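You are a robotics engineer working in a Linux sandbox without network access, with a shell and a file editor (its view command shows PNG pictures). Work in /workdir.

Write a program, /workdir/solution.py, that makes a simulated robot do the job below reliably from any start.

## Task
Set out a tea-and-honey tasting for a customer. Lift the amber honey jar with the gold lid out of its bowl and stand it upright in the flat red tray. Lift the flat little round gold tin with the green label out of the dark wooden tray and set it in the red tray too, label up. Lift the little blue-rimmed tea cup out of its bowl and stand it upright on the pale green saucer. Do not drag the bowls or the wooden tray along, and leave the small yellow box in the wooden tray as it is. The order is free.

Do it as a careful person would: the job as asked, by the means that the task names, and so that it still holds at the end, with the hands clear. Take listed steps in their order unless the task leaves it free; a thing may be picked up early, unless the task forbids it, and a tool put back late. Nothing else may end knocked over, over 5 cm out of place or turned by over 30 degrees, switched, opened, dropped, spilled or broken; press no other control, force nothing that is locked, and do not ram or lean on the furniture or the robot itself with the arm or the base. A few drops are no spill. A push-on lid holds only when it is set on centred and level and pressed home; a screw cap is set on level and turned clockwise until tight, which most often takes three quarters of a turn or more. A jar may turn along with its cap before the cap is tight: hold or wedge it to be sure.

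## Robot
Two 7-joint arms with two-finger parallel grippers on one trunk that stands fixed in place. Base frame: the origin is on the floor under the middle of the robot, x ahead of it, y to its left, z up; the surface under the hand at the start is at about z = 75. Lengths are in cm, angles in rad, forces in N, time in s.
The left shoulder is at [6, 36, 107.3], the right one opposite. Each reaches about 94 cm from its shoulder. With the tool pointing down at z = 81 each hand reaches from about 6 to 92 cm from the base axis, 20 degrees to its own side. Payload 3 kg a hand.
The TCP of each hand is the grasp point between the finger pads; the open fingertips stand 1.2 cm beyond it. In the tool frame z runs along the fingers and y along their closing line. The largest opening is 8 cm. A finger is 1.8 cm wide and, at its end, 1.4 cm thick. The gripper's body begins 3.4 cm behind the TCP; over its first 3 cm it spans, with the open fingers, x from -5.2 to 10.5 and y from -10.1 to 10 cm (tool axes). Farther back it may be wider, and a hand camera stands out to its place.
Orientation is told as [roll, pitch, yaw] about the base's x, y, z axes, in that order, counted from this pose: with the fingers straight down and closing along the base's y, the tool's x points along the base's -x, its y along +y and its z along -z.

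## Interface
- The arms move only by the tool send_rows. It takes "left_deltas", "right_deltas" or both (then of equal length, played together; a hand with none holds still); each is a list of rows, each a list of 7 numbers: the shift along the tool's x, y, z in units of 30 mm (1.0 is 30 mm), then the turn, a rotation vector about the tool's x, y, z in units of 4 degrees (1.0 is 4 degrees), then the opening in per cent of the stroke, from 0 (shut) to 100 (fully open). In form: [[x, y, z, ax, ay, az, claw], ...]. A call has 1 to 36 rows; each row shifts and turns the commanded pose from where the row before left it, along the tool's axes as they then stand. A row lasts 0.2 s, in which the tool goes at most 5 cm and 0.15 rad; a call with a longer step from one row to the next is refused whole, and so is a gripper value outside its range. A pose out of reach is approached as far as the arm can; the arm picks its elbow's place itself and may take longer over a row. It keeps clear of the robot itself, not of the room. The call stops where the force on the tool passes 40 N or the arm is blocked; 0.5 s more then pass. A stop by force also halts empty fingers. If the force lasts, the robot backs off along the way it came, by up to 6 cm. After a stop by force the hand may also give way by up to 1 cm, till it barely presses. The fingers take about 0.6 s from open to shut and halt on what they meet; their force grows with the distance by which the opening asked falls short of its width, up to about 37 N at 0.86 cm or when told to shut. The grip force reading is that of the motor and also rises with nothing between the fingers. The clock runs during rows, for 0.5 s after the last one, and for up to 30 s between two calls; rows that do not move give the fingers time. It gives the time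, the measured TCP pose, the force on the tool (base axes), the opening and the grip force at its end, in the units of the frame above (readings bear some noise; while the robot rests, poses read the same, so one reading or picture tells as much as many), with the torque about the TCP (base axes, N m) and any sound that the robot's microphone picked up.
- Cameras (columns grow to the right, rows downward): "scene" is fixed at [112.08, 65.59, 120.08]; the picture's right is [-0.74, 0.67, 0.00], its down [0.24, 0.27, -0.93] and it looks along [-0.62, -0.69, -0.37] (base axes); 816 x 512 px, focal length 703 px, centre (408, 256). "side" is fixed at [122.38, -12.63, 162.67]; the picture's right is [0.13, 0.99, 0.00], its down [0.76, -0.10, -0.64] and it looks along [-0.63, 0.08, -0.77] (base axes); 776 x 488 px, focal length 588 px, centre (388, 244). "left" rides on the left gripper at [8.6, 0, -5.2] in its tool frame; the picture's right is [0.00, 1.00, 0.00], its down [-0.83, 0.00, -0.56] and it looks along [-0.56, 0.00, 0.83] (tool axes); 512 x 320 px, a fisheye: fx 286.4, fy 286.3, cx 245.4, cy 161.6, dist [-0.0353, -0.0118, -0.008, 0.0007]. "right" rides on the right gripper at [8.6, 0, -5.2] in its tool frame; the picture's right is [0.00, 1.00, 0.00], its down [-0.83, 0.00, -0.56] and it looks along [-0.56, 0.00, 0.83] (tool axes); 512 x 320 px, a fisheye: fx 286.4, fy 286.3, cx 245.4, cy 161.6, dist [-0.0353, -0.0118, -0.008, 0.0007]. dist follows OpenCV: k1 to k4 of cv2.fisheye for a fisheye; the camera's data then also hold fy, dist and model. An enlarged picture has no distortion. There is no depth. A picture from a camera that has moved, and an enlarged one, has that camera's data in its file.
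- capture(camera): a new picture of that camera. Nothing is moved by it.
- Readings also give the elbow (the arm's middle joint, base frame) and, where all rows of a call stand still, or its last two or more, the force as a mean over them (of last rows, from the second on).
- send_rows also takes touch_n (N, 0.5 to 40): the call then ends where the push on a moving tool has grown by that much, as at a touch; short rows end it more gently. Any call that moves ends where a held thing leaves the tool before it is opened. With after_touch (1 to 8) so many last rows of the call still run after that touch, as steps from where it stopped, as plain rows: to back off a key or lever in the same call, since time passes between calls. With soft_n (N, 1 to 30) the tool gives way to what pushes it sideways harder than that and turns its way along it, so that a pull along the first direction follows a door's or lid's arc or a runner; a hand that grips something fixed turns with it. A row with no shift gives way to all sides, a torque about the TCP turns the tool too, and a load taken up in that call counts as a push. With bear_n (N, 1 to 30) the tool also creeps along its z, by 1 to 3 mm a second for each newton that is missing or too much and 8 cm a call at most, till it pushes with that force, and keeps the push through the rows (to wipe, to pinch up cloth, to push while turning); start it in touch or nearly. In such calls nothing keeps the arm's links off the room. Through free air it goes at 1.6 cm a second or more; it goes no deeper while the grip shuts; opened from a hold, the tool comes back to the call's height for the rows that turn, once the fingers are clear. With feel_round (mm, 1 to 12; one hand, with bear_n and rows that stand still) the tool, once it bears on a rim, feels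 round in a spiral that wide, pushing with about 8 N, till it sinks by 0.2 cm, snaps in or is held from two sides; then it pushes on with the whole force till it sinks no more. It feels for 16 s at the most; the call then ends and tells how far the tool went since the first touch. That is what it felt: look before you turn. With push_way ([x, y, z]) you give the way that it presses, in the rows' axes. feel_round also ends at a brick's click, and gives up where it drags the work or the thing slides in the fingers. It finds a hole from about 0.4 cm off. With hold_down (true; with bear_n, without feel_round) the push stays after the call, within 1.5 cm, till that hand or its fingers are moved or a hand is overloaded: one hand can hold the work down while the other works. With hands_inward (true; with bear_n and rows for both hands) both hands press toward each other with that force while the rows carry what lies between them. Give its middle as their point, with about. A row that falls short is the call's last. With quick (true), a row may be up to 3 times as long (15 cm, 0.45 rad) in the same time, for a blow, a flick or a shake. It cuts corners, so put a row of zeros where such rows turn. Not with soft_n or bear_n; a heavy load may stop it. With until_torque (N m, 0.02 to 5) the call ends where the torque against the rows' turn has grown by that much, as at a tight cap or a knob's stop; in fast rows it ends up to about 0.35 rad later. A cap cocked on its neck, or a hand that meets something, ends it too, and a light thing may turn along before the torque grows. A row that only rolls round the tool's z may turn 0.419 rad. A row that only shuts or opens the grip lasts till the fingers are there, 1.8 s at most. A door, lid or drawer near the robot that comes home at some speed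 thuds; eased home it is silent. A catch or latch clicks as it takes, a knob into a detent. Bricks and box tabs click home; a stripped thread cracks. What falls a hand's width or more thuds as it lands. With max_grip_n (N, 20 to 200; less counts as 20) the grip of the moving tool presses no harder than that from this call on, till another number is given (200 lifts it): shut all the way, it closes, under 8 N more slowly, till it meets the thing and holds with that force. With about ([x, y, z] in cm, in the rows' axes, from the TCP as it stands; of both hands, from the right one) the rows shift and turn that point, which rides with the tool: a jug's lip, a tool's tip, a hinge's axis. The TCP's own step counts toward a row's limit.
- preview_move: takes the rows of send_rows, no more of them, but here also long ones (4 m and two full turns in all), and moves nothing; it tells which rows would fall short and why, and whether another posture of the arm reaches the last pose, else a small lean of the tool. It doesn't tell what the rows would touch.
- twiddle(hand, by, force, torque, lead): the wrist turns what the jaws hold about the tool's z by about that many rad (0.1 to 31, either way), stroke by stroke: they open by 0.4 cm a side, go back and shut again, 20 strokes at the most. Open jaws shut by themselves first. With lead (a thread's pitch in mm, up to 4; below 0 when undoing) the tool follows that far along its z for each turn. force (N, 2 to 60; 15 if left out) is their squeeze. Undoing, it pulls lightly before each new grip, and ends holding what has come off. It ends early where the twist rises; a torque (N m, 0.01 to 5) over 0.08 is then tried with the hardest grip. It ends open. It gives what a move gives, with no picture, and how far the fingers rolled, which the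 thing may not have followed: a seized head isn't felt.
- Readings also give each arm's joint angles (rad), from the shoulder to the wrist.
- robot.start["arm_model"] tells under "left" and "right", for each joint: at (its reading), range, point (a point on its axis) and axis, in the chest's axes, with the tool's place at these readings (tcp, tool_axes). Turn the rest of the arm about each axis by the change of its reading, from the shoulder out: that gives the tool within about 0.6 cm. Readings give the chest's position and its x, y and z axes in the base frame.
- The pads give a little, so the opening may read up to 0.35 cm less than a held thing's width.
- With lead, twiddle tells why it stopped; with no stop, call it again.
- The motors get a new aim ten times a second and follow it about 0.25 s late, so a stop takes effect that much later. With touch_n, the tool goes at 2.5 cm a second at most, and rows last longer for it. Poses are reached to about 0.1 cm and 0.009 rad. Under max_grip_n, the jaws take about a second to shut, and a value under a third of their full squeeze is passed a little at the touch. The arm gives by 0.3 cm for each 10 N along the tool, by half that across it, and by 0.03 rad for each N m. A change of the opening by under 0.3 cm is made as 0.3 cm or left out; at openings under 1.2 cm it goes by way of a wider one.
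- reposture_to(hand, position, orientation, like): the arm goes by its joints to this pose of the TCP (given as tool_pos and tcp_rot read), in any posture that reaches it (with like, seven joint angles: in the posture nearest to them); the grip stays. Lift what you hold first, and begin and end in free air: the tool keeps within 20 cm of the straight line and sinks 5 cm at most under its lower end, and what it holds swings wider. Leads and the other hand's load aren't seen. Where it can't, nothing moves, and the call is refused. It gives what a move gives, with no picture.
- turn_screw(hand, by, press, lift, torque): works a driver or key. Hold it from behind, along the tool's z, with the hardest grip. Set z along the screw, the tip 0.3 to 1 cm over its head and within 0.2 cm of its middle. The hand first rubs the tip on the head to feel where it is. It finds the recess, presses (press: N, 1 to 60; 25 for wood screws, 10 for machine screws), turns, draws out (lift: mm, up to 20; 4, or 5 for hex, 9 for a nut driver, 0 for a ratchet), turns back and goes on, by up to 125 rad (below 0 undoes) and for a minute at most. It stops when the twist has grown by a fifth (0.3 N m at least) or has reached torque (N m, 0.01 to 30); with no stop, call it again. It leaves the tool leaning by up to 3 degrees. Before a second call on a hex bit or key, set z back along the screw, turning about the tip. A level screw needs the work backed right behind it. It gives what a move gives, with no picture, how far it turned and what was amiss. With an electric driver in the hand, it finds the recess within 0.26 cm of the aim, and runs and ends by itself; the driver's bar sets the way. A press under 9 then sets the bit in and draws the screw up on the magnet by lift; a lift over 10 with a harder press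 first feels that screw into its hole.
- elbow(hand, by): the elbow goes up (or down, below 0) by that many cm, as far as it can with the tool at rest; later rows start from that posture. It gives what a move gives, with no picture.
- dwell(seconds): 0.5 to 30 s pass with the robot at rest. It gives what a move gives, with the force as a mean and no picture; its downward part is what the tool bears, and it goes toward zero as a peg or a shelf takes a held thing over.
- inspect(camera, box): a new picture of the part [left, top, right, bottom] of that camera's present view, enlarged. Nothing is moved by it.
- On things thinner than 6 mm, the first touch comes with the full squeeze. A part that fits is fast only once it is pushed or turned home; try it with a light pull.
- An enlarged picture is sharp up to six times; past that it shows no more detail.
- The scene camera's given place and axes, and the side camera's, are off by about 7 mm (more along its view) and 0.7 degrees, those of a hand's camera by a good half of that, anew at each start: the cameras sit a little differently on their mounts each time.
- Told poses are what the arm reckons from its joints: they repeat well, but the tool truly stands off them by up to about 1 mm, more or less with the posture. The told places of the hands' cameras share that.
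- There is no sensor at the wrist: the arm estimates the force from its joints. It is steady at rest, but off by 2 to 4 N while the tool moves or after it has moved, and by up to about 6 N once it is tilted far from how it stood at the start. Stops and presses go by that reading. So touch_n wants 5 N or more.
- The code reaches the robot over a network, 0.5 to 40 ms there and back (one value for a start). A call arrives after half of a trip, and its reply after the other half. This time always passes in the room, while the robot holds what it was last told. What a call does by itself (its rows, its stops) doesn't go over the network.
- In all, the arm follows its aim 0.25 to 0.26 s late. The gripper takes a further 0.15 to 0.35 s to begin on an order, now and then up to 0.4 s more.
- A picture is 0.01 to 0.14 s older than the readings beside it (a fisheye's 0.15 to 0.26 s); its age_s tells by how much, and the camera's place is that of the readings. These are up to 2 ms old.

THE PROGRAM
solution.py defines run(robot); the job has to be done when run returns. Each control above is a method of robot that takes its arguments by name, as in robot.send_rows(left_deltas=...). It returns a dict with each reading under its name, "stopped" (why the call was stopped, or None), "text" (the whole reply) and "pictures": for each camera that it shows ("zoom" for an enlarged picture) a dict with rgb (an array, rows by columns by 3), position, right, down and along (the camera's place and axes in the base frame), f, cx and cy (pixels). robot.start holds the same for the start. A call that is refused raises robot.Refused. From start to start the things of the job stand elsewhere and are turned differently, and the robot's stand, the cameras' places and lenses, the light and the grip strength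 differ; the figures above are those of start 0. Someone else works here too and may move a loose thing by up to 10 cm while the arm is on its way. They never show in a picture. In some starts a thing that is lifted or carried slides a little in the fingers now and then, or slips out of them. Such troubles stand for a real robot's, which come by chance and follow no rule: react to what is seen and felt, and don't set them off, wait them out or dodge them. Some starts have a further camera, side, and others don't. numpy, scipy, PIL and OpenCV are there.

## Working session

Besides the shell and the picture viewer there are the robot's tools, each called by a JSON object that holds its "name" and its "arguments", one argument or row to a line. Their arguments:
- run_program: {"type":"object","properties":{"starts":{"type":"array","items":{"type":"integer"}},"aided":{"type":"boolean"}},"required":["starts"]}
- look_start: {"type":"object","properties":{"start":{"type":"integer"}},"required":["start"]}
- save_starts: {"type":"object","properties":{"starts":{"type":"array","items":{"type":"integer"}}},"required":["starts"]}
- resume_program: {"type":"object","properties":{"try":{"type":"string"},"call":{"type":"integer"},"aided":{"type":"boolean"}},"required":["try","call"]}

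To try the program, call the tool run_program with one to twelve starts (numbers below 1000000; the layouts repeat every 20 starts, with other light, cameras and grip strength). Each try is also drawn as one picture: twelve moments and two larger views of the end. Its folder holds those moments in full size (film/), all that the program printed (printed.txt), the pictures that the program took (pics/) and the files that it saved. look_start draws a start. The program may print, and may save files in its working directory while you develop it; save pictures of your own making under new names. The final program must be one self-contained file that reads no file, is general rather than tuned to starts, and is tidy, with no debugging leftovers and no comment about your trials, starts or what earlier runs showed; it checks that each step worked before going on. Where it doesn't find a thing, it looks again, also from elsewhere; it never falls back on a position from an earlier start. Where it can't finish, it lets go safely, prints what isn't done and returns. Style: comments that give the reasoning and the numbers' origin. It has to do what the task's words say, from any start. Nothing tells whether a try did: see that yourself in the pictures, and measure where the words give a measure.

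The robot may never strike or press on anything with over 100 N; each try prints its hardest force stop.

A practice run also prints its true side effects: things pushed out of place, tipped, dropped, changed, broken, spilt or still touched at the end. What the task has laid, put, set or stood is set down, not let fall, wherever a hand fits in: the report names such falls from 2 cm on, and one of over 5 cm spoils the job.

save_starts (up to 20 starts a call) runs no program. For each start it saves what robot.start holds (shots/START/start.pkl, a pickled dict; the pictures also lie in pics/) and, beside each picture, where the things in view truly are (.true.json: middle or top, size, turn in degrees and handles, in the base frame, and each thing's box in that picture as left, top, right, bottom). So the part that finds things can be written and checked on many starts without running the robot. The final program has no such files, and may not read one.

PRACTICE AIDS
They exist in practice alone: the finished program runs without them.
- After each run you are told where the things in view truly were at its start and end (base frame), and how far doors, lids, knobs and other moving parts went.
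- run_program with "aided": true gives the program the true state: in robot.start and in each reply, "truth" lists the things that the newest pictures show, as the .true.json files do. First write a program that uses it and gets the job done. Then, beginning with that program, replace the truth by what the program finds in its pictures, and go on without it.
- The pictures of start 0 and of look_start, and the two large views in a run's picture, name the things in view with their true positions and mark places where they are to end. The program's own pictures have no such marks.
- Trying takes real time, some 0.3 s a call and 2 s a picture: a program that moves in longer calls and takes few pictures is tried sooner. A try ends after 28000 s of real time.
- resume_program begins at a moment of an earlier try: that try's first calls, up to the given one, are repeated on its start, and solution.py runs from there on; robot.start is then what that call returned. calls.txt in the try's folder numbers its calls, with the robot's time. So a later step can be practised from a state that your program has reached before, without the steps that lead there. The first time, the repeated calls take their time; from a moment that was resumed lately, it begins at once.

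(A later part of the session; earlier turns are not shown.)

```bash
cd /workdir/dev; cat s1_head.py s2_vision.py
```

```text
"""Set out a tea-and-honey tasting: jar and tin into the red tray, cup onto the saucer.

Everything is found with the hand cameras, which are first calibrated on their own finger pads.
Each thing then goes through the same loop: look, plan a grip that suits both the pick and the
set-down, look again from just above, grip, carry low, set down by touch, and look whether it
stands where it should. Whatever goes amiss on the way (a thing moved, a slip) only sends the
loop back to looking. Lengths are in cm, angles in rad, forces in N, places in the base frame.
"""
from dataclasses import dataclass, replace
from itertools import product
from typing import Callable

import cv2
import numpy as np
from scipy.ndimage import gaussian_filter1d
from scipy.optimize import least_squares
from scipy.spatial.transform import Rotation

DEG = np.pi / 180
UP = np.array([0.0, 0.0, 1.0])
COUNTER = 75.0  # height of the counter, from the robot's description


def unit(vector):
    return vector / np.maximum(np.linalg.norm(vector, axis=-1, keepdims=True), 1e-12)


def level(angle):
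    """Horizontal unit vector(s) at this angle from the x axis."""
    return np.stack([np.cos(angle), np.sin(angle), np.zeros_like(angle)], -1)


def lean_of(axis):
    return np.arctan2(np.hypot(axis[0], axis[1]), axis[2])


def tipped(axis):
    """The shortest rotation that takes the vertical to this axis."""
    return Rotation.from_rotvec(unit(np.cross(UP, axis)) * lean_of(axis)).as_matrix()


def at_height(point, z):
    return np.array([point[0], point[1], z])


# ------------------------------------------------------------------------------------------------
# Pictures and colours
# ------------------------------------------------------------------------------------------------

# Each camera is white-balanced so that the counter gets this colour; porcelain is then neutral.
COUNTER_RGB = np.array([170.0, 150.0, 105.0])


class Picture:
    """A hand camera's picture with its corrected place. Hidden pixels are NaN."""

    def __init__(self, shot, shift=0.0, gains=(1.0, 1.0, 1.0), hiders=()):
        self.shot = shot
        self.place = np.asarray(shot["position"], float) + shift
        self.axes = np.array([shot["right"], shot["down"], shot["along"]], float)
        # One ceiling for all channels keeps glare white; the +4 calms the ratios in the dark.
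        rgb = np.minimum(shot["rgb"] * np.asarray(gains), 255 * min(gains)).astype(np.float32)
        self.rgb = cv2.GaussianBlur(rgb, (0, 0), 1.0) + 4
        self.hide(hiders)

    def hide(self, hiders):
        """Mask the outline of each set of points."""
        hidden = np.zeros(self.rgb.shape[:2], np.uint8)
        for points in hiders:
            corners = np.clip(self.project(points), -3000, 3000).astype(np.int32)
            cv2.fillConvexPoly(hidden, cv2.convexHull(corners), 1)
        self.rgb[hidden > 0] = np.nan
        self.light = self.rgb.mean(2) / np.float32(COUNTER_RGB.mean())  # 1 on the counter
        self.red = np.log(self.rgb[..., 0] / self.rgb[..., 1])          # +0.12 on the counter
        self.blue = np.log(self.rgb[..., 2] / self.rgb[..., 1])         # -0.35 on the counter

    def project(self, points):
        shot = self.shot
        ray = (points - self.place) @ self.axes.T
        if shot.get("model") == "fisheye":
            angle = np.arctan2(np.hypot(ray[..., 0], ray[..., 1]), ray[..., 2])
            square = np.minimum(angle, 1.2) ** 2  # the lens polynomial folds back outside the picture
            radius = angle * (1 + square * np.polyval(np.asarray(shot["dist"])[::-1], square))
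            flat = unit(ray[..., :2]) * radius[..., None]
        else:
            flat = ray[..., :2] / np.maximum(ray[..., 2:], 1e-2)
        return flat * [shot["f"], shot.get("fy", shot["f"])] + [shot["cx"], shot["cy"]]

    def sample(self, image, points):
        """The image's values where a 2-D array of points appears; NaN where it is not seen."""
        pixels = self.project(points).astype(np.float32)
        return cv2.remap(image.astype(np.float32), pixels, None, cv2.INTER_LINEAR,
                         borderValue=(np.nan,) * 4)


def over(value, limit, softness=0.08):
    """A soft threshold, from 0 below the limit to 1 above it."""
    return np.clip((value - limit) / softness + 0.5, 0, 1)


# Each limit lies about midway between a material's measured (red, blue) and its neighbours'.
def label_green(p):  # (-0.52, -0.15)
    return over(-p.red, 0.3, 0.15)


def rim_blue(p):  # (-0.23, +0.32), much paler in a blurred picture
    return over(p.blue - p.red, 0.2, 0.2) * over(p.blue, 0.03)


def saucer_green(p):  # (-0.15, -0.08)
    return over(-p.red, 0.07, 0.05) * over(p.red, -0.32) * over(-p.blue, -0.06) * over(p.blue, -0.26)


def tray_red(p):  # (+0.67, 0)
    return over(p.red, 0.38) * over(p.blue, -0.25)


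def bare_counter(p):  # (+0.12, -0.35)
    return (over(-p.blue, 0.2) * over(p.blue, -0.6) * over(p.red, 0.0, 0.05) * over(-p.red, -0.3)
            * over(p.light, 0.55, 0.15))


def dark_wood(p):  # half as light as the counter, and greyer where the lamps gleam on it
    return (over(-p.light, -0.8, 0.15) * over(p.rgb[..., 2] - p.rgb[..., 0], -42, 12)
            * over(p.red, -0.1))


def box_yellow(p):  # (+0.05, -0.8), or washed out by glare
    return np.maximum(over(-p.blue, 0.55), over(p.light, 1.4, 0.2)) * over(p.light, 0.7, 0.2)


def lid_gold(p):  # (+0.04, -0.5); glare may wash out a part of it
    return (np.maximum(over(-p.blue, 0.36, 0.2), 0.6 * over(p.light, 1.4, 0.2)) * over(p.light, 0.22)
            * over(-abs(p.red), -0.25))


# ------------------------------------------------------------------------------------------------
# The things
# ------------------------------------------------------------------------------------------------

@dataclass(frozen=True, eq=False)
class Kind:
    """Size and looks of one sort of thing, measured on the things themselves."""
    name: str
    half: tuple            # (radius,) if round, else half of the length and of the width
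    height: float
    colour: Callable = None
    wall: float = 0.0      # a vessel's wall thickness ...
    floor: float = 0.0     # ... and the height of its floor
    circle: float = 0.0    # radius of the circle on top by which a round thing is located
    band: tuple = ()       # radii between which its colour shows
    edge: Callable = None  # an image that falls off, or for a thin rim peaks, at that circle

    @property
    def radius(self):
        return float(np.linalg.norm(self.half))


TIN = Kind("tea tin", (2.6,), 3.0, label_green, circle=2.07, band=(1.3, 1.9),
           edge=lambda p: -2 * p.red)
JAR = Kind("honey jar", (3.6,), 9.5, lid_gold, circle=3.08, band=(0.0, 2.8),
           edge=lambda p: 1.5 * p.light)
CUP = Kind("tea cup", (3.3,), 4.3, rim_blue, circle=3.11, band=(3.0, 3.25),
           edge=lambda p: p.blue - p.red)
BOWL = Kind("bowl", (5.6,), 5.9, wall=1.3, floor=0.7)
SAUCER = Kind("saucer", (5.0,), 1.2, saucer_green, floor=1.2, edge=lambda p: 1.5 * (p.blue - p.red))
RED_TRAY = Kind("red tray", (6.0, 11.0), 1.2, tray_red, wall=0.6, floor=0.4, edge=lambda p: p.red + p.blue)
WOOD_TRAY = Kind("wooden tray", (8.0, 6.5), 3.0, dark_wood, wall=0.6, floor=0.4,
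                 edge=lambda p: (p.rgb[..., 2] - p.rgb[..., 1]) / 30)
BOX = Kind("yellow box", (3.75, 3.0), 4.5, box_yellow)
SNAG = Kind("something that a fingertip met", (0.3,), 1.0)

BOWL_OF = {JAR: replace(BOWL, name="jar's bowl"), CUP: replace(BOWL, name="cup's bowl")}
# The flat tin goes first: once the tall jar is in the tray, it is in the way of the wide hand.
GOAL_OF = {TIN: RED_TRAY, JAR: RED_TRAY, CUP: SAUCER}


@dataclass(eq=False)
class Thing:
    kind: Kind
    top: np.ndarray          # the middle of its top
    axis: np.ndarray = None  # from its foot to its top
    yaw: float = 0.0

    def __post_init__(self):
        self.axis = UP if self.axis is None else self.axis

    @property
    def foot(self):
        return self.top - self.kind.height * self.axis

    @property
    def lean(self):
        return lean_of(self.axis)

    @property
    def axes(self):
        return tipped(self.axis) @ Rotation.from_euler("z", self.yaw).as_matrix()

    def hull(self, margin=0.0):
        """Points on the top and bottom edges of a round thing."""
        ring = (self.kind.radius + margin) * level(np.arange(0, 360, 15) * DEG) @ self.axes.T
        return np.concatenate([self.top + ring, self.foot + ring])

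    def local(self, points):
        """Points in the thing's own axes, counted from the middle of its top."""
        return (points - self.top) @ self.axes

    def outside(self, points):
        """How far the points lie outside its outline; negative inside."""
        flat, half = self.local(points)[..., :2], self.kind.half
        if len(half) == 1:
            return np.linalg.norm(flat, axis=-1) - half[0]
        beyond = abs(flat) - half
        return np.linalg.norm(np.maximum(beyond, 0), axis=-1) + np.minimum(beyond.max(-1), 0)

    def gap(self, points):
        """How far the points keep from it. All below it counts as solid, as hands come from above."""
        kind, side, above = self.kind, self.outside(points), self.local(points)[..., 2]
        gap = np.maximum(side, above)
        if kind.wall:
            gap = np.maximum(gap, np.minimum(-side - kind.wall, above + kind.height - kind.floor))
        return gap


# ------------------------------------------------------------------------------------------------
# Finding things in pictures
# ------------------------------------------------------------------------------------------------

GOOD_FIT = 0.65  # a true fit has about 0.9 of its outline on an edge, a false one under 0.5


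def grid(centre, span, cell, axes=np.eye(3)):
    """A square of points about the centre: rows along the first axis, columns along the second."""
    steps = np.arange(-round(span / cell), round(span / cell) + 1) * cell
    return centre + steps[:, None, None] * axes[:, 0] + steps[None, :, None] * axes[:, 1]


def correlate(values, kernel):
    return cv2.filter2D(np.nan_to_num(values).astype(np.float32), -1, kernel.astype(np.float32),
                        borderType=cv2.BORDER_CONSTANT)


def find_patch(picture, kind, near, span, before=None):
    """Locate a thing of one plain colour, whose top is at the height of `near`.

    Its outline is laid so as to cover as much of its colour, and as little of the ground around
    it, as can be. What is hidden or glaring counts for neither, and what that leaves open is kept
    as it was `before`. Returns the share of the thing that shows its colour, and the thing.
    """
    ground = dark_wood if kind is BOX else bare_counter
    images = np.dstack([kind.colour(picture), ground(picture)])
    # Its sides show in a slanting view; the mean of the top's and the foot's plan allows for them.
    depths = (0.0,) if kind in (BOX, SAUCER) else (0.0, kind.height)
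    found = Thing(kind, near)
    for cell, reach, turns in ((0.4, span, np.arange(-90, 90, 6)), (0.12, 0.7, np.arange(-4, 5))):
        points = grid(found.top, reach + kind.radius, cell)
        plan = np.mean([picture.sample(images, points - depth * UP) for depth in depths], 0)
        penalty = 1e3 * (abs(points - found.top).max(-1) > reach)
        if before:
            penalty = penalty + 0.5 * np.linalg.norm(points - before.top, axis=-1)
        options = []
        for yaw in found.yaw + turns * DEG if len(kind.half) == 2 else [0.0]:
            shape = over(-Thing(kind, 0 * UP, yaw=yaw).outside(grid(0 * UP, kind.radius, cell)), 0, cell)
            score = correlate(plan[..., 0] - 0.7 * plan[..., 1], shape) * cell ** 2 - penalty
            options.append((score.max(), points.reshape(-1, 3)[score.argmax()], yaw))
        _, top, yaw = max(options, key=lambda option: option[0])
        found = Thing(kind, top, yaw=yaw)
    own, other = np.nan_to_num(plan[found.outside(points) < 0]).mean(0)
    return own if other < 0.5 * own else 0.0, found


def guess_circles(picture, kind, near, span, axis=UP, count=1):
    """Likely places of a round thing's top in the plane through `near`, as (score, thing).

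    The score is the share of its circle along which an edge runs, times the share of its band
    that has the right colour.
    """
    cell = 0.16
    points = grid(near, span + kind.circle, cell, tipped(axis))
    plan = picture.sample(np.dstack([np.log(picture.light), picture.red, picture.blue,
                                     kind.colour(picture)]), points)
    slope = np.gradient(cv2.GaussianBlur(plan[..., :3], (0, 0), 0.7), axis=(0, 1))
    # Squared as complex numbers, rising and falling edges add up instead of cancelling.
    edges = np.nan_to_num((slope[0] + 1j * slope[1]) ** 2).sum(-1)
    edges /= abs(edges) + 0.03 ** 2
    offsets = grid(0 * UP, kind.circle + 0.5, cell) @ [1, 1j, 0]
    ring = np.exp(-0.5 * ((abs(offsets) - kind.circle) / 0.16) ** 2)
    ring = ring / ring.sum() * np.exp(2j * np.angle(offsets))
    band = (abs(offsets) >= kind.band[0]) & (abs(offsets) <= kind.band[1])
    score = ((correlate(edges.real, ring.real) + correlate(edges.imag, ring.imag))
             * correlate(plan[..., 3], band / band.sum()))
    guesses = []
    for _ in range(count):
        top = points.reshape(-1, 3)[score.argmax()]
        guesses.append((float(score.max()), Thing(kind, top, axis)))
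        score[np.linalg.norm(points - top, axis=-1) < kind.radius] = -1
    return guesses


def centred(picture, guess, span):
    """The guess shifted onto the middle of the nearest blot of its colour, however that is slanted."""
    cell = 0.2
    points = grid(guess.top, span, cell)
    blot = np.exp(-0.5 * (np.linalg.norm(grid(0 * UP, 5, cell), axis=-1) / guess.kind.circle) ** 2)
    score = correlate(picture.sample(guess.kind.colour(picture), points), blot) * cell ** 2
    return replace(guess, top=points.reshape(-1, 3)[score.argmax()]) if score.max() > 1 else guess


def trace_edge(picture, image, points, outward, tangent, reach, ridge=False, innermost=True):
    """Seek an edge within `reach` of each point of an outline.

    Returns a function that tells how far such points lie off the edge (cm), and each edge's
    strength: the fall of the image there, or the ridge's height; NaN where it is hidden.
    """
    cell = 0.02
    steps = np.arange(-reach - 0.2, reach + 0.21, cell)
    profile = picture.sample(image, points[:, None] + outward[:, None] * steps[:, None])
    if ridge:
        response = (gaussian_filter1d(profile, 3, mode="nearest")
                    - gaussian_filter1d(profile, 12, mode="nearest", truncate=1.5))
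    else:
        response = -5 * gaussian_filter1d(profile, 2, order=1, mode="nearest")
    hidden = np.isnan(response[:, len(steps) // 2])
    response = np.nan_to_num(response) * (abs(steps) <= reach)
    # Inside a label or lid nothing varies, so its own edge is the first; stronger ones may lie beyond.
    peaks = (response >= np.roll(response, -1, 1)) & (response >= 0.4 * response.max(1, keepdims=True))
    best = peaks.argmax(1) if innermost else response.argmax(1)
    strength = np.where(hidden, np.nan, response[np.arange(len(points)), best])
    seen = picture.project(points + outward * steps[best, None])
    across = unit(picture.project(points + 0.01 * tangent) - picture.project(points))[:, ::-1] * [1, -1]
    across *= np.linalg.norm(points - picture.place, axis=1, keepdims=True) / picture.shot["f"]
    return lambda moved: ((picture.project(moved) - seen) * across).sum(1), strength


def outline(thing):
    """Points along the line on its top by which a thing is located, and the outward direction at each."""
    kind = thing.kind
    if len(kind.half) == 1:
        outward = level(np.arange(0, 360, 6) * DEG)
        points = (kind.circle or kind.radius) * outward
    else:
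        outward = level(np.repeat([0, 90, 180, 270], 15) * DEG)
        along = np.tile(np.linspace(-0.9, 0.9, 15), 4)[:, None] * np.cross(UP, outward)
        points = (outward + along) * [*kind.half, 0]
    return thing.top + points @ thing.axes.T, outward @ thing.axes.T


def fit_outline(pictures, guess, may_lean=False):
    """Fit a thing's outline to the edges in one picture or two.

    A circle's apparent size gives its distance. A flat thing's height is known, and its size may
    vary instead, as the light counter bleeds over its edge in a blurred view. Two pictures have to
    agree on the lean, but may differ a little on the place, as the camera is slightly askew.
    Returns the thing and the share of the visible outline that lies on a clear edge.
    """
    kind, flat = guess.kind, not guess.kind.circle

    def placed(values):
        shift, lean, yaw, apart = values[:3], values[3:5], values[5], values[6:]
        thing = Thing(kind, guess.top + shift * [1, 1, not flat],
                      unit(guess.axis + may_lean * guess.axes[:, :2] @ lean),
                      guess.yaw + yaw * (len(kind.half) == 2))
        points, outward = outline(thing)
        points += flat * shift[2] * outward
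        return thing, [points] if len(pictures) == 1 else [points - apart, points + apart], outward

    def misses(values):
        return np.concatenate([off(points - sunk)[clear]
                               for points, (off, sunk, clear) in zip(placed(values)[1], traces)])

    values, scale = np.zeros(9), 2.5 if flat else 1.0  # flat things are seen in the coarser wide view
    stiffness = np.array([0.01, 0.01, 0.2 if flat else 0.01, 0.01, 0.01, 0.01, 0.1, 0.1, 0.1])
    for reach in scale * np.array([0.5, 0.25, 0.15]):
        thing, outlines, outward = placed(values)
        traces, visible = [], 0
        for picture, points in zip(pictures, outlines):
            # Where its side faces the camera, a flat thing ends at its foot ...
            facing = (unit(picture.place - points) * outward).sum(1)
            sunk = flat * (facing > 0)[:, None] * kind.height * UP
            off, strength = trace_edge(picture, kind.edge(picture), points - sunk, outward,
                                       np.cross(thing.axis, outward), reach, kind is CUP, kind in (TIN, JAR))
            if kind is JAR:  # ... and the lid's gold goes on down its skirt
                strength[facing > 0.1] = np.nan
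            traces.append((off, sunk, strength > 0.06))
            visible += np.isfinite(strength).sum()
        values = least_squares(lambda v: np.r_[misses(v), stiffness * v], values,
                               loss="cauchy", f_scale=reach / 4).x
    return placed(values)[0], (abs(misses(values)) < 0.06 * scale).sum() / max(visible, len(outward) / 2)


def measure(pictures, guess, span, axes):
    """The round thing within `span` of the guess, with about one of these axes; else None."""
    kind = guess.kind
    guesses = [found for picture in pictures for axis in axes for depth in (-1.3, 0, 1.3)
               for found in guess_circles(picture, kind, guess.top + depth * unit(guess.top - picture.place),
                                          span, axis)]
    guesses.sort(key=lambda found: -found[0])
    best, best_share = None, GOOD_FIT
    for score, start in guesses[:2 + len(axes) // 3]:
        if score < 0.1:
            break
        thing, share = fit_outline(pictures, start, may_lean=True)
        if thing.lean < 4 * DEG:  # within the fit's own error
            thing = fit_outline(pictures, replace(thing, axis=UP))[0]
            share += 0.05  # of two like fits, the upright one is the likelier
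        if share > best_share and -1.5 < thing.hull()[:, 2].min() - COUNTER < 5.5:
            best, best_share = thing, share
    return best


def sag(picture, thing):
    """How far a held tin or jar hangs below where it is thought to be, or None.

    Going down its side that faces the camera, the colour of its top ends at a known depth.
    """
    toward = thing.local(picture.place)
    spokes = level(np.arctan2(toward[1], toward[0]) + np.linspace(-0.4, 0.4, 15)) @ tipped(thing.axis).T
    depths = np.arange(-0.8, 4.0, 0.05)
    points = thing.top + thing.kind.circle * spokes - depths[:, None, None] * thing.axis
    colour = np.nan_to_num(picture.sample(thing.kind.colour(picture), points), nan=1.0)
    ended = np.quantile(colour, 0.8 if thing.kind is TIN else 0.5, axis=1) < 0.5  # the label bears print
    skirt = 0.45 if thing.kind is JAR else 0.0
    return depths[ended.argmax()] - skirt if ended.any() and not ended[0] else None


def white_balance(picture, near):
    """The gains that give the commonest colour about a point, which is the counter's, its set value."""
    points = grid(near, 12, 0.5, np.diag([1, 2, 1]))
    colours = picture.sample(picture.rgb, points).reshape(-1, 3)
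    colours = colours[np.isfinite(colours).all(1)]
    tints = np.log(colours[:, ::2] / colours[:, 1:2])
    alike = np.linalg.norm(tints[::7, None] - tints, axis=-1) < 0.05
    return COUNTER_RGB / (np.median(colours[alike[alike.sum(1).argmax()]], 0) - 4)


def camera_error(picture, tcp, turn):
    """How far the camera sits off its told place (tool axes), from a picture of the shut pads.

    Their side is a dark rectangle between light fingers: at x = 0.9, 1.654 wide, up to z = 1.04.
    Its place in the picture gives the error across the view, its width the error along it.
    """
    x, half, end, cell = 0.9, 0.827, 1.04, 0.04
    points = grid(tcp + turn @ [x, 0, end], 2.8, cell, turn[:, 1:])
    y, z, _ = grid(0 * UP, 1.3, cell).transpose(2, 0, 1)
    pads = (abs(y) < half) & (z < 0)
    around = (abs(y) < 1.2) & (z < 0.3) & ~pads
    plan = picture.sample(np.log(picture.light), points)
    score = correlate(plan, around / around.sum() - pads / pads.sum())
    shift = points.reshape(-1, 3)[score.argmax()] - points.mean((0, 1))

    outline = [([x, side * half, z], [0, side, 0]) for side in (-1, 1) for z in np.linspace(-0.25, 0.85, 12)]
    outline += [([x, y, end], [0, 0, 1]) for y in np.linspace(-0.65, 0.65, 12)]
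    points, outward = np.array(outline).transpose(1, 0, 2) @ turn.T
    for reach in (0.2, 0.1):
        off, strength = trace_edge(picture, -np.sqrt(picture.light), tcp + points + shift, outward,
                                   np.cross(turn[:, 0], outward), reach)
        fit = least_squares(lambda s: off(tcp + points + s), shift, loss="cauchy", f_scale=0.03)
        shift = fit.x
    good = (abs(fit.fun) < 0.03) & (strength > 0.1)
    return -shift @ turn if good.mean() > 0.85 and np.linalg.norm(shift) < 2 else None
```

```bash
cd /workdir/dev; cat s3_arm.py s4_plan.py
```

```text
# ------------------------------------------------------------------------------------------------
# The arms
# ------------------------------------------------------------------------------------------------

FULL_OPENING = 8.0
TIP = 1.2               # the fingertips stand this far beyond the TCP ...
PALM = 3.4              # ... and the gripper's body begins this far behind it
REACH = 70.8            # shoulder to wrist; the stretched arm has 71.9
TRAVEL = COUNTER + 21   # with the TCP this high, the empty hand clears even the open gift box (19)
TOUCH = 6.5             # N; the force estimate wanders by up to 4 N in free motion


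class Setback(Exception):
    """A step did not work out; the job looks again and starts that thing anew."""


def attitude(heading, tilt):
    """Tool axes with the camera toward `heading` and the fingers tilted that way from straight down.

    Heading away from the robot, a tilt adds reach, lifts the camera and steepens its view.
    """
    ahead = level(heading)
    x, z = ahead * np.cos(tilt) + UP * np.sin(tilt), ahead * np.sin(tilt) - UP * np.cos(tilt)
    return np.stack([x, np.cross(z, x), z], -1)


def finger_points(opening, side):
    """One finger's corners in tool axes: 1.8 wide, 1.4 thick at its end, flaring toward the body."""
    section = [(0.0, TIP), (0.45, TIP), (0.9, TIP), (1.35, TIP), (1.35, -0.5), (2.0, -1.4), (2.65, -2.2),
               (2.65, -PALM), (0.0, -0.6)]
    return np.array([[x, side * (opening / 2 + y), z] for x in (-0.9, 0, 0.9) for y, z in section])


def hand_points(opening):
    """The hand's underside in tool axes: fingers, body, and the camera's bracket across it."""
    body = [[x, y, z] for x, z in ((-3, -5), (-2, -PALM), (2, -PALM), (3, -5)) for y in np.linspace(-10, 10, 17)]
    bracket = [[x, y, -PALM] for x in np.linspace(-5.2, 10.5, 13) for y in (-2.5, 0, 2.5)]
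    return np.concatenate([finger_points(opening, -1), finger_points(opening, 1), body, bracket])


class Arm:
    def __init__(self, robot, side):
        self.robot, self.side = robot, side
        self.mirror = 1 if side == "left" else -1
        self.shoulder = np.add(robot.start["chest position"], robot.start["arm_model"][side]["point"][0])
        self.read(robot.start)
        self.opening = FULL_OPENING
        self.lens = robot.start["pictures"][side]
        first = Picture(self.lens)
        self.camera_place = (first.place - self.tcp) @ self.turn
        self.camera_axes = first.axes @ self.turn
        self.camera_error, self.gains = np.zeros(3), np.ones(3)

    def read(self, reply):
        self.tcp = np.array(reply[f"{self.side}_tool_pos"])
        self.turn = Rotation.from_euler("xyz", reply[f"{self.side}_tcp_rot"]).as_matrix() @ np.diag([-1, 1, -1])
        self.width = reply[f"{self.side}_width"]
        self.squeeze = reply[f"{self.side}_grasp_force"]

    # -- what it can reach -------------------------------------------------------------------------

    def bearing(self, point):
        away = point - self.shoulder
        return np.arctan2(away[..., 1], away[..., 0])

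    def roll(self, tcp, turn):
        """How far the wrist is rolled back from 'camera on the far side'; it has -29 to 299 degrees."""
        x = turn[:, 0] @ tipped(-turn[:, 2])
        roll = self.mirror * (np.arctan2(x[1], x[0]) - self.bearing(tcp))
        return (roll + 45 * DEG) % (360 * DEG) - 45 * DEG

    def stretch(self, tcp, turn):
        """Distance from the shoulder to the wrist, which is 20.7 behind the TCP and 8.8 off its axis."""
        to_shoulder = self.shoulder - (tcp - 20.7 * turn[..., 2])
        along = (to_shoulder * turn[..., 2]).sum(-1)
        return np.hypot(along, np.linalg.norm(np.cross(to_shoulder, turn[..., 2]), axis=-1) - 8.8)

    def can_follow(self, poses):
        rows = self.rows(poses, step=30, swing=0.8)
        return "fall short" not in self.robot.preview_move(**{f"{self.side}_deltas": rows[:36]})["text"]

    # -- moving ------------------------------------------------------------------------------------

    def rows(self, poses, step, swing=0.12):
        """Rows through the (tcp, turn) poses; the wrist always rolls the way that is open to it."""
        rows, tcp, turn = [], self.tcp, self.turn
        for end, end_turn in poses:
            start, fingers, roll = tcp, turn[:, 2], self.roll(tcp, turn)
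            rolling, tilting = self.roll(end, end_turn) - roll, end_turn[:, 2] - fingers
            heading = self.bearing(start) + self.mirror * roll
            veer = self.bearing(end) - self.bearing(start) + self.mirror * rolling
            count = int(max(np.linalg.norm(end - start) / step, (abs(veer) + np.linalg.norm(tilting)) / swing)) + 1
            for part in np.arange(1, count + 1) / count:
                to = start + part * (end - start)
                to_turn = tipped(-unit(fingers + part * tilting)) @ attitude(heading + part * veer, 0.0)
                spin = Rotation.from_matrix(turn.T @ to_turn).as_rotvec() / (4 * DEG)
                rows.append(np.r_[(to - tcp) @ turn / 3, spin, 100 * self.opening / FULL_OPENING].tolist())
                tcp, turn = to, to_turn
        return rows

    def move(self, poses, step=4.0, touch=None, rest=0):
        """Follow the poses, `step` cm a row, then rest for some rows. False if it was stopped."""
        rows = self.rows(poses, step) + [[0.0] * 6 + [100 * self.opening / FULL_OPENING]] * rest
        guard = {"touch_n": touch} if touch else {}
        for first in range(0, len(rows), 36):
            reply = self.robot.send_rows(**{f"{self.side}_deltas": rows[first:first + 36]}, **guard)
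            self.read(reply)
            if reply["stopped"]:
                return False
        return True

    def shift(self, by, **how):
        return self.move([(self.tcp + by, self.turn)], **how)

    def set_opening(self, opening):
        self.opening = opening
        # With a hair of motion in it, the row does not wait for fingers that a thing holds back.
        self.shift(0.05 * UP, rest=5)

    def travel(self, tcp, turn, opening=FULL_OPENING):
        """Take the empty hand straight up, across above everything, and straight down."""
        if np.linalg.norm((tcp - self.tcp)[:2]) > 1 or np.trace(turn.T @ self.turn) < 2.99:
            if self.tcp[2] < TRAVEL - 0.5:
                self.move([self.raised(self.tcp, self.turn)])
            self.opening = opening
            self.move([self.raised(tcp, turn)])
        self.opening = opening
        # The rest at the end lets the arm settle: a picture is up to 0.26 s older than its pose.
        if not self.move([(tcp, turn)], step=2.5, rest=2) or np.linalg.norm(self.tcp - tcp) > 1:
            raise Setback(f"the {self.side} hand did not get to {np.round(tcp, 1)}")

    def raised(self, tcp, turn):
        """The pose lifted to travelling height, drawn in a little where the arm is too short for that."""
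        return self.drawn_in(at_height(tcp, max(tcp[2], TRAVEL)), turn), turn

    def drawn_in(self, tcp, turn):
        while self.stretch(tcp, turn) > REACH + 0.5:
            tcp = tcp - 0.5 * level(self.bearing(tcp))
        return tcp

    # -- looking -----------------------------------------------------------------------------------

    def face(self, point, distance, tilt, roll=0.0, opening=FULL_OPENING):
        """Aim the camera at a point from this distance."""
        turn = attitude(self.bearing(point) + self.mirror * roll, tilt)
        tcp = point - turn @ (self.camera_place + distance * self.camera_axes[2])
        self.travel(*self.raised(tcp, turn), opening)

    def picture(self, point=None, radius=0.0, hiders=()):
        """The whole view, or a sharper enlargement of `radius` about a point. The fingers are masked."""
        if point is None:
            shot = self.robot.capture(camera=self.side)["pictures"][self.side]
        else:
            view = Picture(self.lens)
            view.place, view.axes = self.tcp + self.turn @ self.camera_place, self.camera_axes @ self.turn.T
            size = np.array(view.light.shape[::-1])
            half = min(self.lens["f"] * np.arctan2(radius, np.linalg.norm(point - view.place)), size[1] / 2)
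            middle = np.clip(view.project(point), half, size - half)
            box = [int(edge) for edge in np.r_[middle - half, middle + half]]
            shot = self.robot.inspect(camera=self.side, box=box)["pictures"]["zoom"]
        fingers = [np.concatenate([finger_points(self.width + spare, side) * [1.3, 1, 1.15] for spare in (-0.4, 0.4)])
                   for side in (-1, 1)]
        return Picture(shot, self.turn @ self.camera_error, self.gains,
                       [self.tcp + points @ self.turn.T for points in fingers] + list(hiders))

    def calibrate(self, station):
        """Find the camera's true place; where the pads show badly against the ground, try elsewhere."""
        for offset in ([0, 0, 0], [0, -14, 0], [0, 14, 0], [-8, 0, 0], [-8, -14, 0]):
            self.face(station + offset, 38, 25 * DEG, opening=0.0)
            error = camera_error(Picture(self.picture(self.tcp, 2.4).shot), self.tcp, self.turn)
            if error is not None and self.width < 0.1:
                self.camera_error = error
                return
        print(f"The {self.side} camera could not be calibrated; going by its told place.")

    def park(self):
        self.travel(np.array([58.0, self.shoulder[1], COUNTER + 28]), attitude(self.mirror * 20 * DEG, 0.0))


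# ------------------------------------------------------------------------------------------------
# Planning grips and ways
# ------------------------------------------------------------------------------------------------

# Inside its bowl there is no room for a finger beside the cup, so the fingers go into the cup
# and spread. At that depth it stops them near 2.2; told 3.0, they show whether it is still there.
CUP_ENTRY, CUP_SPREAD = 1.3, 3.0
CARRY_GAP = {TIN: 1.2, JAR: 1.8, CUP: 1.3}  # under a carried thing: room to sag, yet little to fall


@dataclass(frozen=True)
class Grip:
    """How the hand sits on a round thing, whatever the heading."""
    tilt: float     # of the fingers from the thing's axis
    depth: float    # of the TCP below the thing's top
    opening: float  # on the way in and out
    cost: float = 0.0
    inside: bool = False

    @property
    def stroke(self):
        """The way in, from where the fingertips are 2 off the thing."""
        return self.depth + TIP + 2

    @property
    def top(self):
        """The middle of the thing's top in tool axes."""
        # In the cup it is the fingertips, not the TCP, that have to be on its axis.
        ahead = TIP * np.sin(self.tilt) if self.inside else 0.0
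        return np.array([ahead, 0, self.depth]) @ attitude(0.0, self.tilt)


@dataclass
class Plan:
    """A pick: the hand's pose for this grip on a thing that is taken to have this axis."""
    arm: Arm
    grip: Grip
    axis: np.ndarray
    tcp: np.ndarray
    turn: np.ndarray


def grips_for(kind):
    """The grips on a thing, the best first."""
    grips = []
    for tilt in np.array([-20, -10, 0, 5, 10, 15, 20, 25, 30, 37, 45]) * DEG:
        if kind is TIN:  # the fingertips' low corner stays 0.35 above its foot, or more where cramped
            depth = kind.height - 0.35 - TIP * np.cos(tilt) - 0.9 * np.sin(abs(tilt))
            grips += [Grip(tilt, depth - less, opening, 2 * abs(tilt - 10 * DEG) + less + 7.0 - opening)
                      for less in (0, 0.6, 1.3) for opening in (7.0, 6.3, 5.8)]
        elif kind is JAR:  # as deep as the lid's edge lets the palm come, to get past the shoulder
            depth = (PALM - 0.35 - 3.15 * np.sin(abs(tilt))) / np.cos(tilt)
            grips.append(Grip(tilt, depth, FULL_OPENING, 4 * abs(tilt - 5 * DEG)))
        elif abs(tilt) < 31 * DEG:
            grips.append(Grip(tilt, 1.66 - TIP * np.cos(tilt), CUP_ENTRY, 3 * abs(tilt - 10 * DEG), inside=True))
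    if kind is TIN:  # in a corner of its tray, only the 0.4 that stand above the rim can be pinched
        grips += [Grip(0.0, 0.33 - TIP, opening, 11 - opening) for opening in (7.0, 6.0)]
    return sorted(grips, key=lambda grip: grip.cost)


def righted(thing, by):
    """The thing turned toward the upright, about its middle, by up to this angle."""
    axis = Rotation.from_rotvec(by * unit(np.cross(thing.axis, UP))).apply(thing.axis) if by < thing.lean else UP
    return Thing(thing.kind, thing.top + thing.kind.height / 2 * (axis - thing.axis), axis)


def clearance(points, things):
    """The least gap between each set of points and the things or the counter."""
    gaps = points[..., 2] - COUNTER
    for thing in things:
        gaps = np.minimum(gaps, thing.gap(points))
    return gaps.min(-1)


def best_pose(arm, grip, tops, things, axis=UP, costs=(0.0,)):
    """The best hand pose with this grip on a thing whose top is at one of `tops`: (cost, tcp, turn)."""
    if not len(tops):
        return np.inf, None, None
    rolls = np.arange(-20, 281, 10) * DEG
    tops = np.reshape(tops, (-1, 1, 3))
    turns = tipped(axis) @ attitude(arm.bearing(tops) + arm.mirror * rolls, grip.tilt)
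    tcps = tops - turns @ grip.top
    stretch = arm.stretch(tcps, turns)
    # Reach to spare is worth some tilt, as a goal may yet be moved away.
    cost = np.reshape(costs, (-1, 1)) + 0.5 * abs(rolls - 3 * DEG) + 0.02 * np.maximum(stretch - REACH + 8, 0) ** 2
    usable = (stretch < REACH) & (turns[..., 2, 2] < -np.cos(55 * DEG))
    points = tcps[usable, None] + np.einsum("nij,pj->npi", turns[usable], hand_points(grip.opening))
    if lean_of(axis) > 0:  # the hand comes in along the thing's axis
        points = np.concatenate([points + part * grip.stroke * axis for part in (0, 0.5, 1)], 1)
    # Heights are known well and may be cut fine; to the sides, ample room is preferred.
    room = clearance(points + 0.6 * UP, things)
    cost[usable] += np.where(clearance(points + 0.1 * UP, things) > 0.15, 3 * np.maximum(0.7 - room, 0), np.inf)
    cost[~usable] = np.inf
    best = np.unravel_index(cost.argmin(), cost.shape)
    return cost[best], tcps[best], turns[best]


def places_on(goal, kind, things):
    """Where on its goal a thing may stand, as places of its top and their costs."""
    turn = Rotation.from_euler("z", goal.yaw).as_matrix()
    spots = grid(at_height(goal.top, COUNTER + goal.kind.floor), 8, 0.75, turn).reshape(-1, 3)
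    wanted = goal.top
    if goal.kind is RED_TRAY:  # side by side, the jar at the end that it comes from
        left = turn[:, 1] * np.sign(turn[1, 1] - 0.5 * turn[0, 1])
        wanted = goal.top + (5.25 if kind is JAR else -3.0) * left
    room = -goal.outside(spots) - goal.kind.wall - (0.0 if kind is CUP else 0.5)
    for other in things:
        if other.kind in GOAL_OF:
            room = np.minimum(room, other.outside(spots) - 0.7)
    if kind is TIN and not any(other.kind is JAR and goal.outside(other.foot) < 0 for other in things):
        room = np.minimum(room, kind.radius - (spots - goal.top) @ left - 1.4)  # leaves the jar its half
    spots = spots[room > kind.radius]
    costs = (1.0 if kind is CUP else 0.5) * np.linalg.norm((spots - wanted)[:, :2], axis=1)
    return spots + kind.height * UP, costs


def seated(thing, things):
    """The thing set exactly on what it stands on, which tells its height better than a picture does."""
    floor = COUNTER + max([0] + [other.kind.floor for other in things if other.outside(thing.foot) < 0])
    if thing.lean > 0 or abs(thing.foot[2] - floor) > 0.4:
        return thing
    return replace(thing, top=at_height(thing.top, floor + thing.kind.height))


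def stands_on(thing, goal):
    """Whether a thing stands upright on the floor of its goal and well within it."""
    within = -goal.outside(thing.foot) - goal.kind.wall - thing.kind.radius
    return thing.lean < 7 * DEG and within > -0.4 and abs(thing.foot[2] - COUNTER - goal.kind.floor) < 0.7


def free_places(near, kind, things, overviews):
    """Places for a thing's top on bare counter, with room for the fingers, and their costs."""
    cell, room = 1.5, kind.radius + 3
    spots = grid(at_height(near, COUNTER), 24, cell)
    bare = np.max([np.nan_to_num(picture.sample(bare_counter(picture), spots)) for picture in overviews], 0)
    disc = np.linalg.norm(grid(0 * UP, room, cell), axis=-1) < room
    spots = spots[correlate(bare, disc / disc.sum()) > 0.9]
    # The floor looks much like the counter, so keep no nearer to the edge than the things stand.
    spots = spots[(ground_height(spots, room, things) == COUNTER)
                  & (spots[:, 0] > min(thing.top[0] for thing in things))]
    costs = 0.3 * np.linalg.norm((spots - near)[:, :2], axis=1)
    nearest = costs.argsort()[:120]
    return spots[nearest] + kind.height * UP, costs[nearest]


def ground_height(spots, radius, things, ends=()):
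    """The height of whatever stands within `radius` of each spot.

    What merely stands close beside one of the `ends` counts only where a spot comes closer still.
    """
    heights = np.full(len(spots), COUNTER)
    for thing in things:
        if thing.lean > 0:
            hull = thing.hull()
            away, top = np.linalg.norm((spots[:, None] - hull)[..., :2], axis=-1).min(1) - 0.5, hull[:, 2].max()
        else:
            away, top = thing.outside(spots), thing.top[2]
        near = away < min([radius] + [away[end] - 0.1 for end in ends if away[end] > radius - 1.3])
        heights[near] = np.maximum(heights[near], top)
    return heights


def low_way(kind, start, end, things):
    """Places for a carried thing's foot, 1.5 apart, that keep just above what lies beneath.

    The way bows to one side if that takes it past something instead of over it.
    """
    line = at_height(end - start, 0)
    parts = np.linspace(0, 1, int(np.linalg.norm(line) / 1.5) + 2)[:, None]
    aside = unit(np.cross(UP, line)) * np.minimum(1, 4 * np.minimum(parts, 1 - parts))
    ways = []
    for bow in (0, -3, 3, -5.5, 5.5) if len(parts) > 11 else (0,):
        spots = start + parts * line + bow * aside
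        heights = ground_height(spots, kind.radius + 1.0, things, ends=(0, -1)) + CARRY_GAP[kind]
        ways.append((heights.mean() + 0.5 * heights.max() + 0.05 * abs(bow), spots, heights))
    _, spots, heights = min(ways, key=lambda way: way[0])
    # It is up one place before an edge, and climbs and sinks by 2 a place at the most.
    apart = abs(np.arange(len(spots))[:, None] - np.arange(len(spots)))
    spots[:, 2] = (heights - 2 * np.maximum(apart - 1, 0)).max(1)
    return np.vstack([spots, at_height(end, heights[-1])])
```

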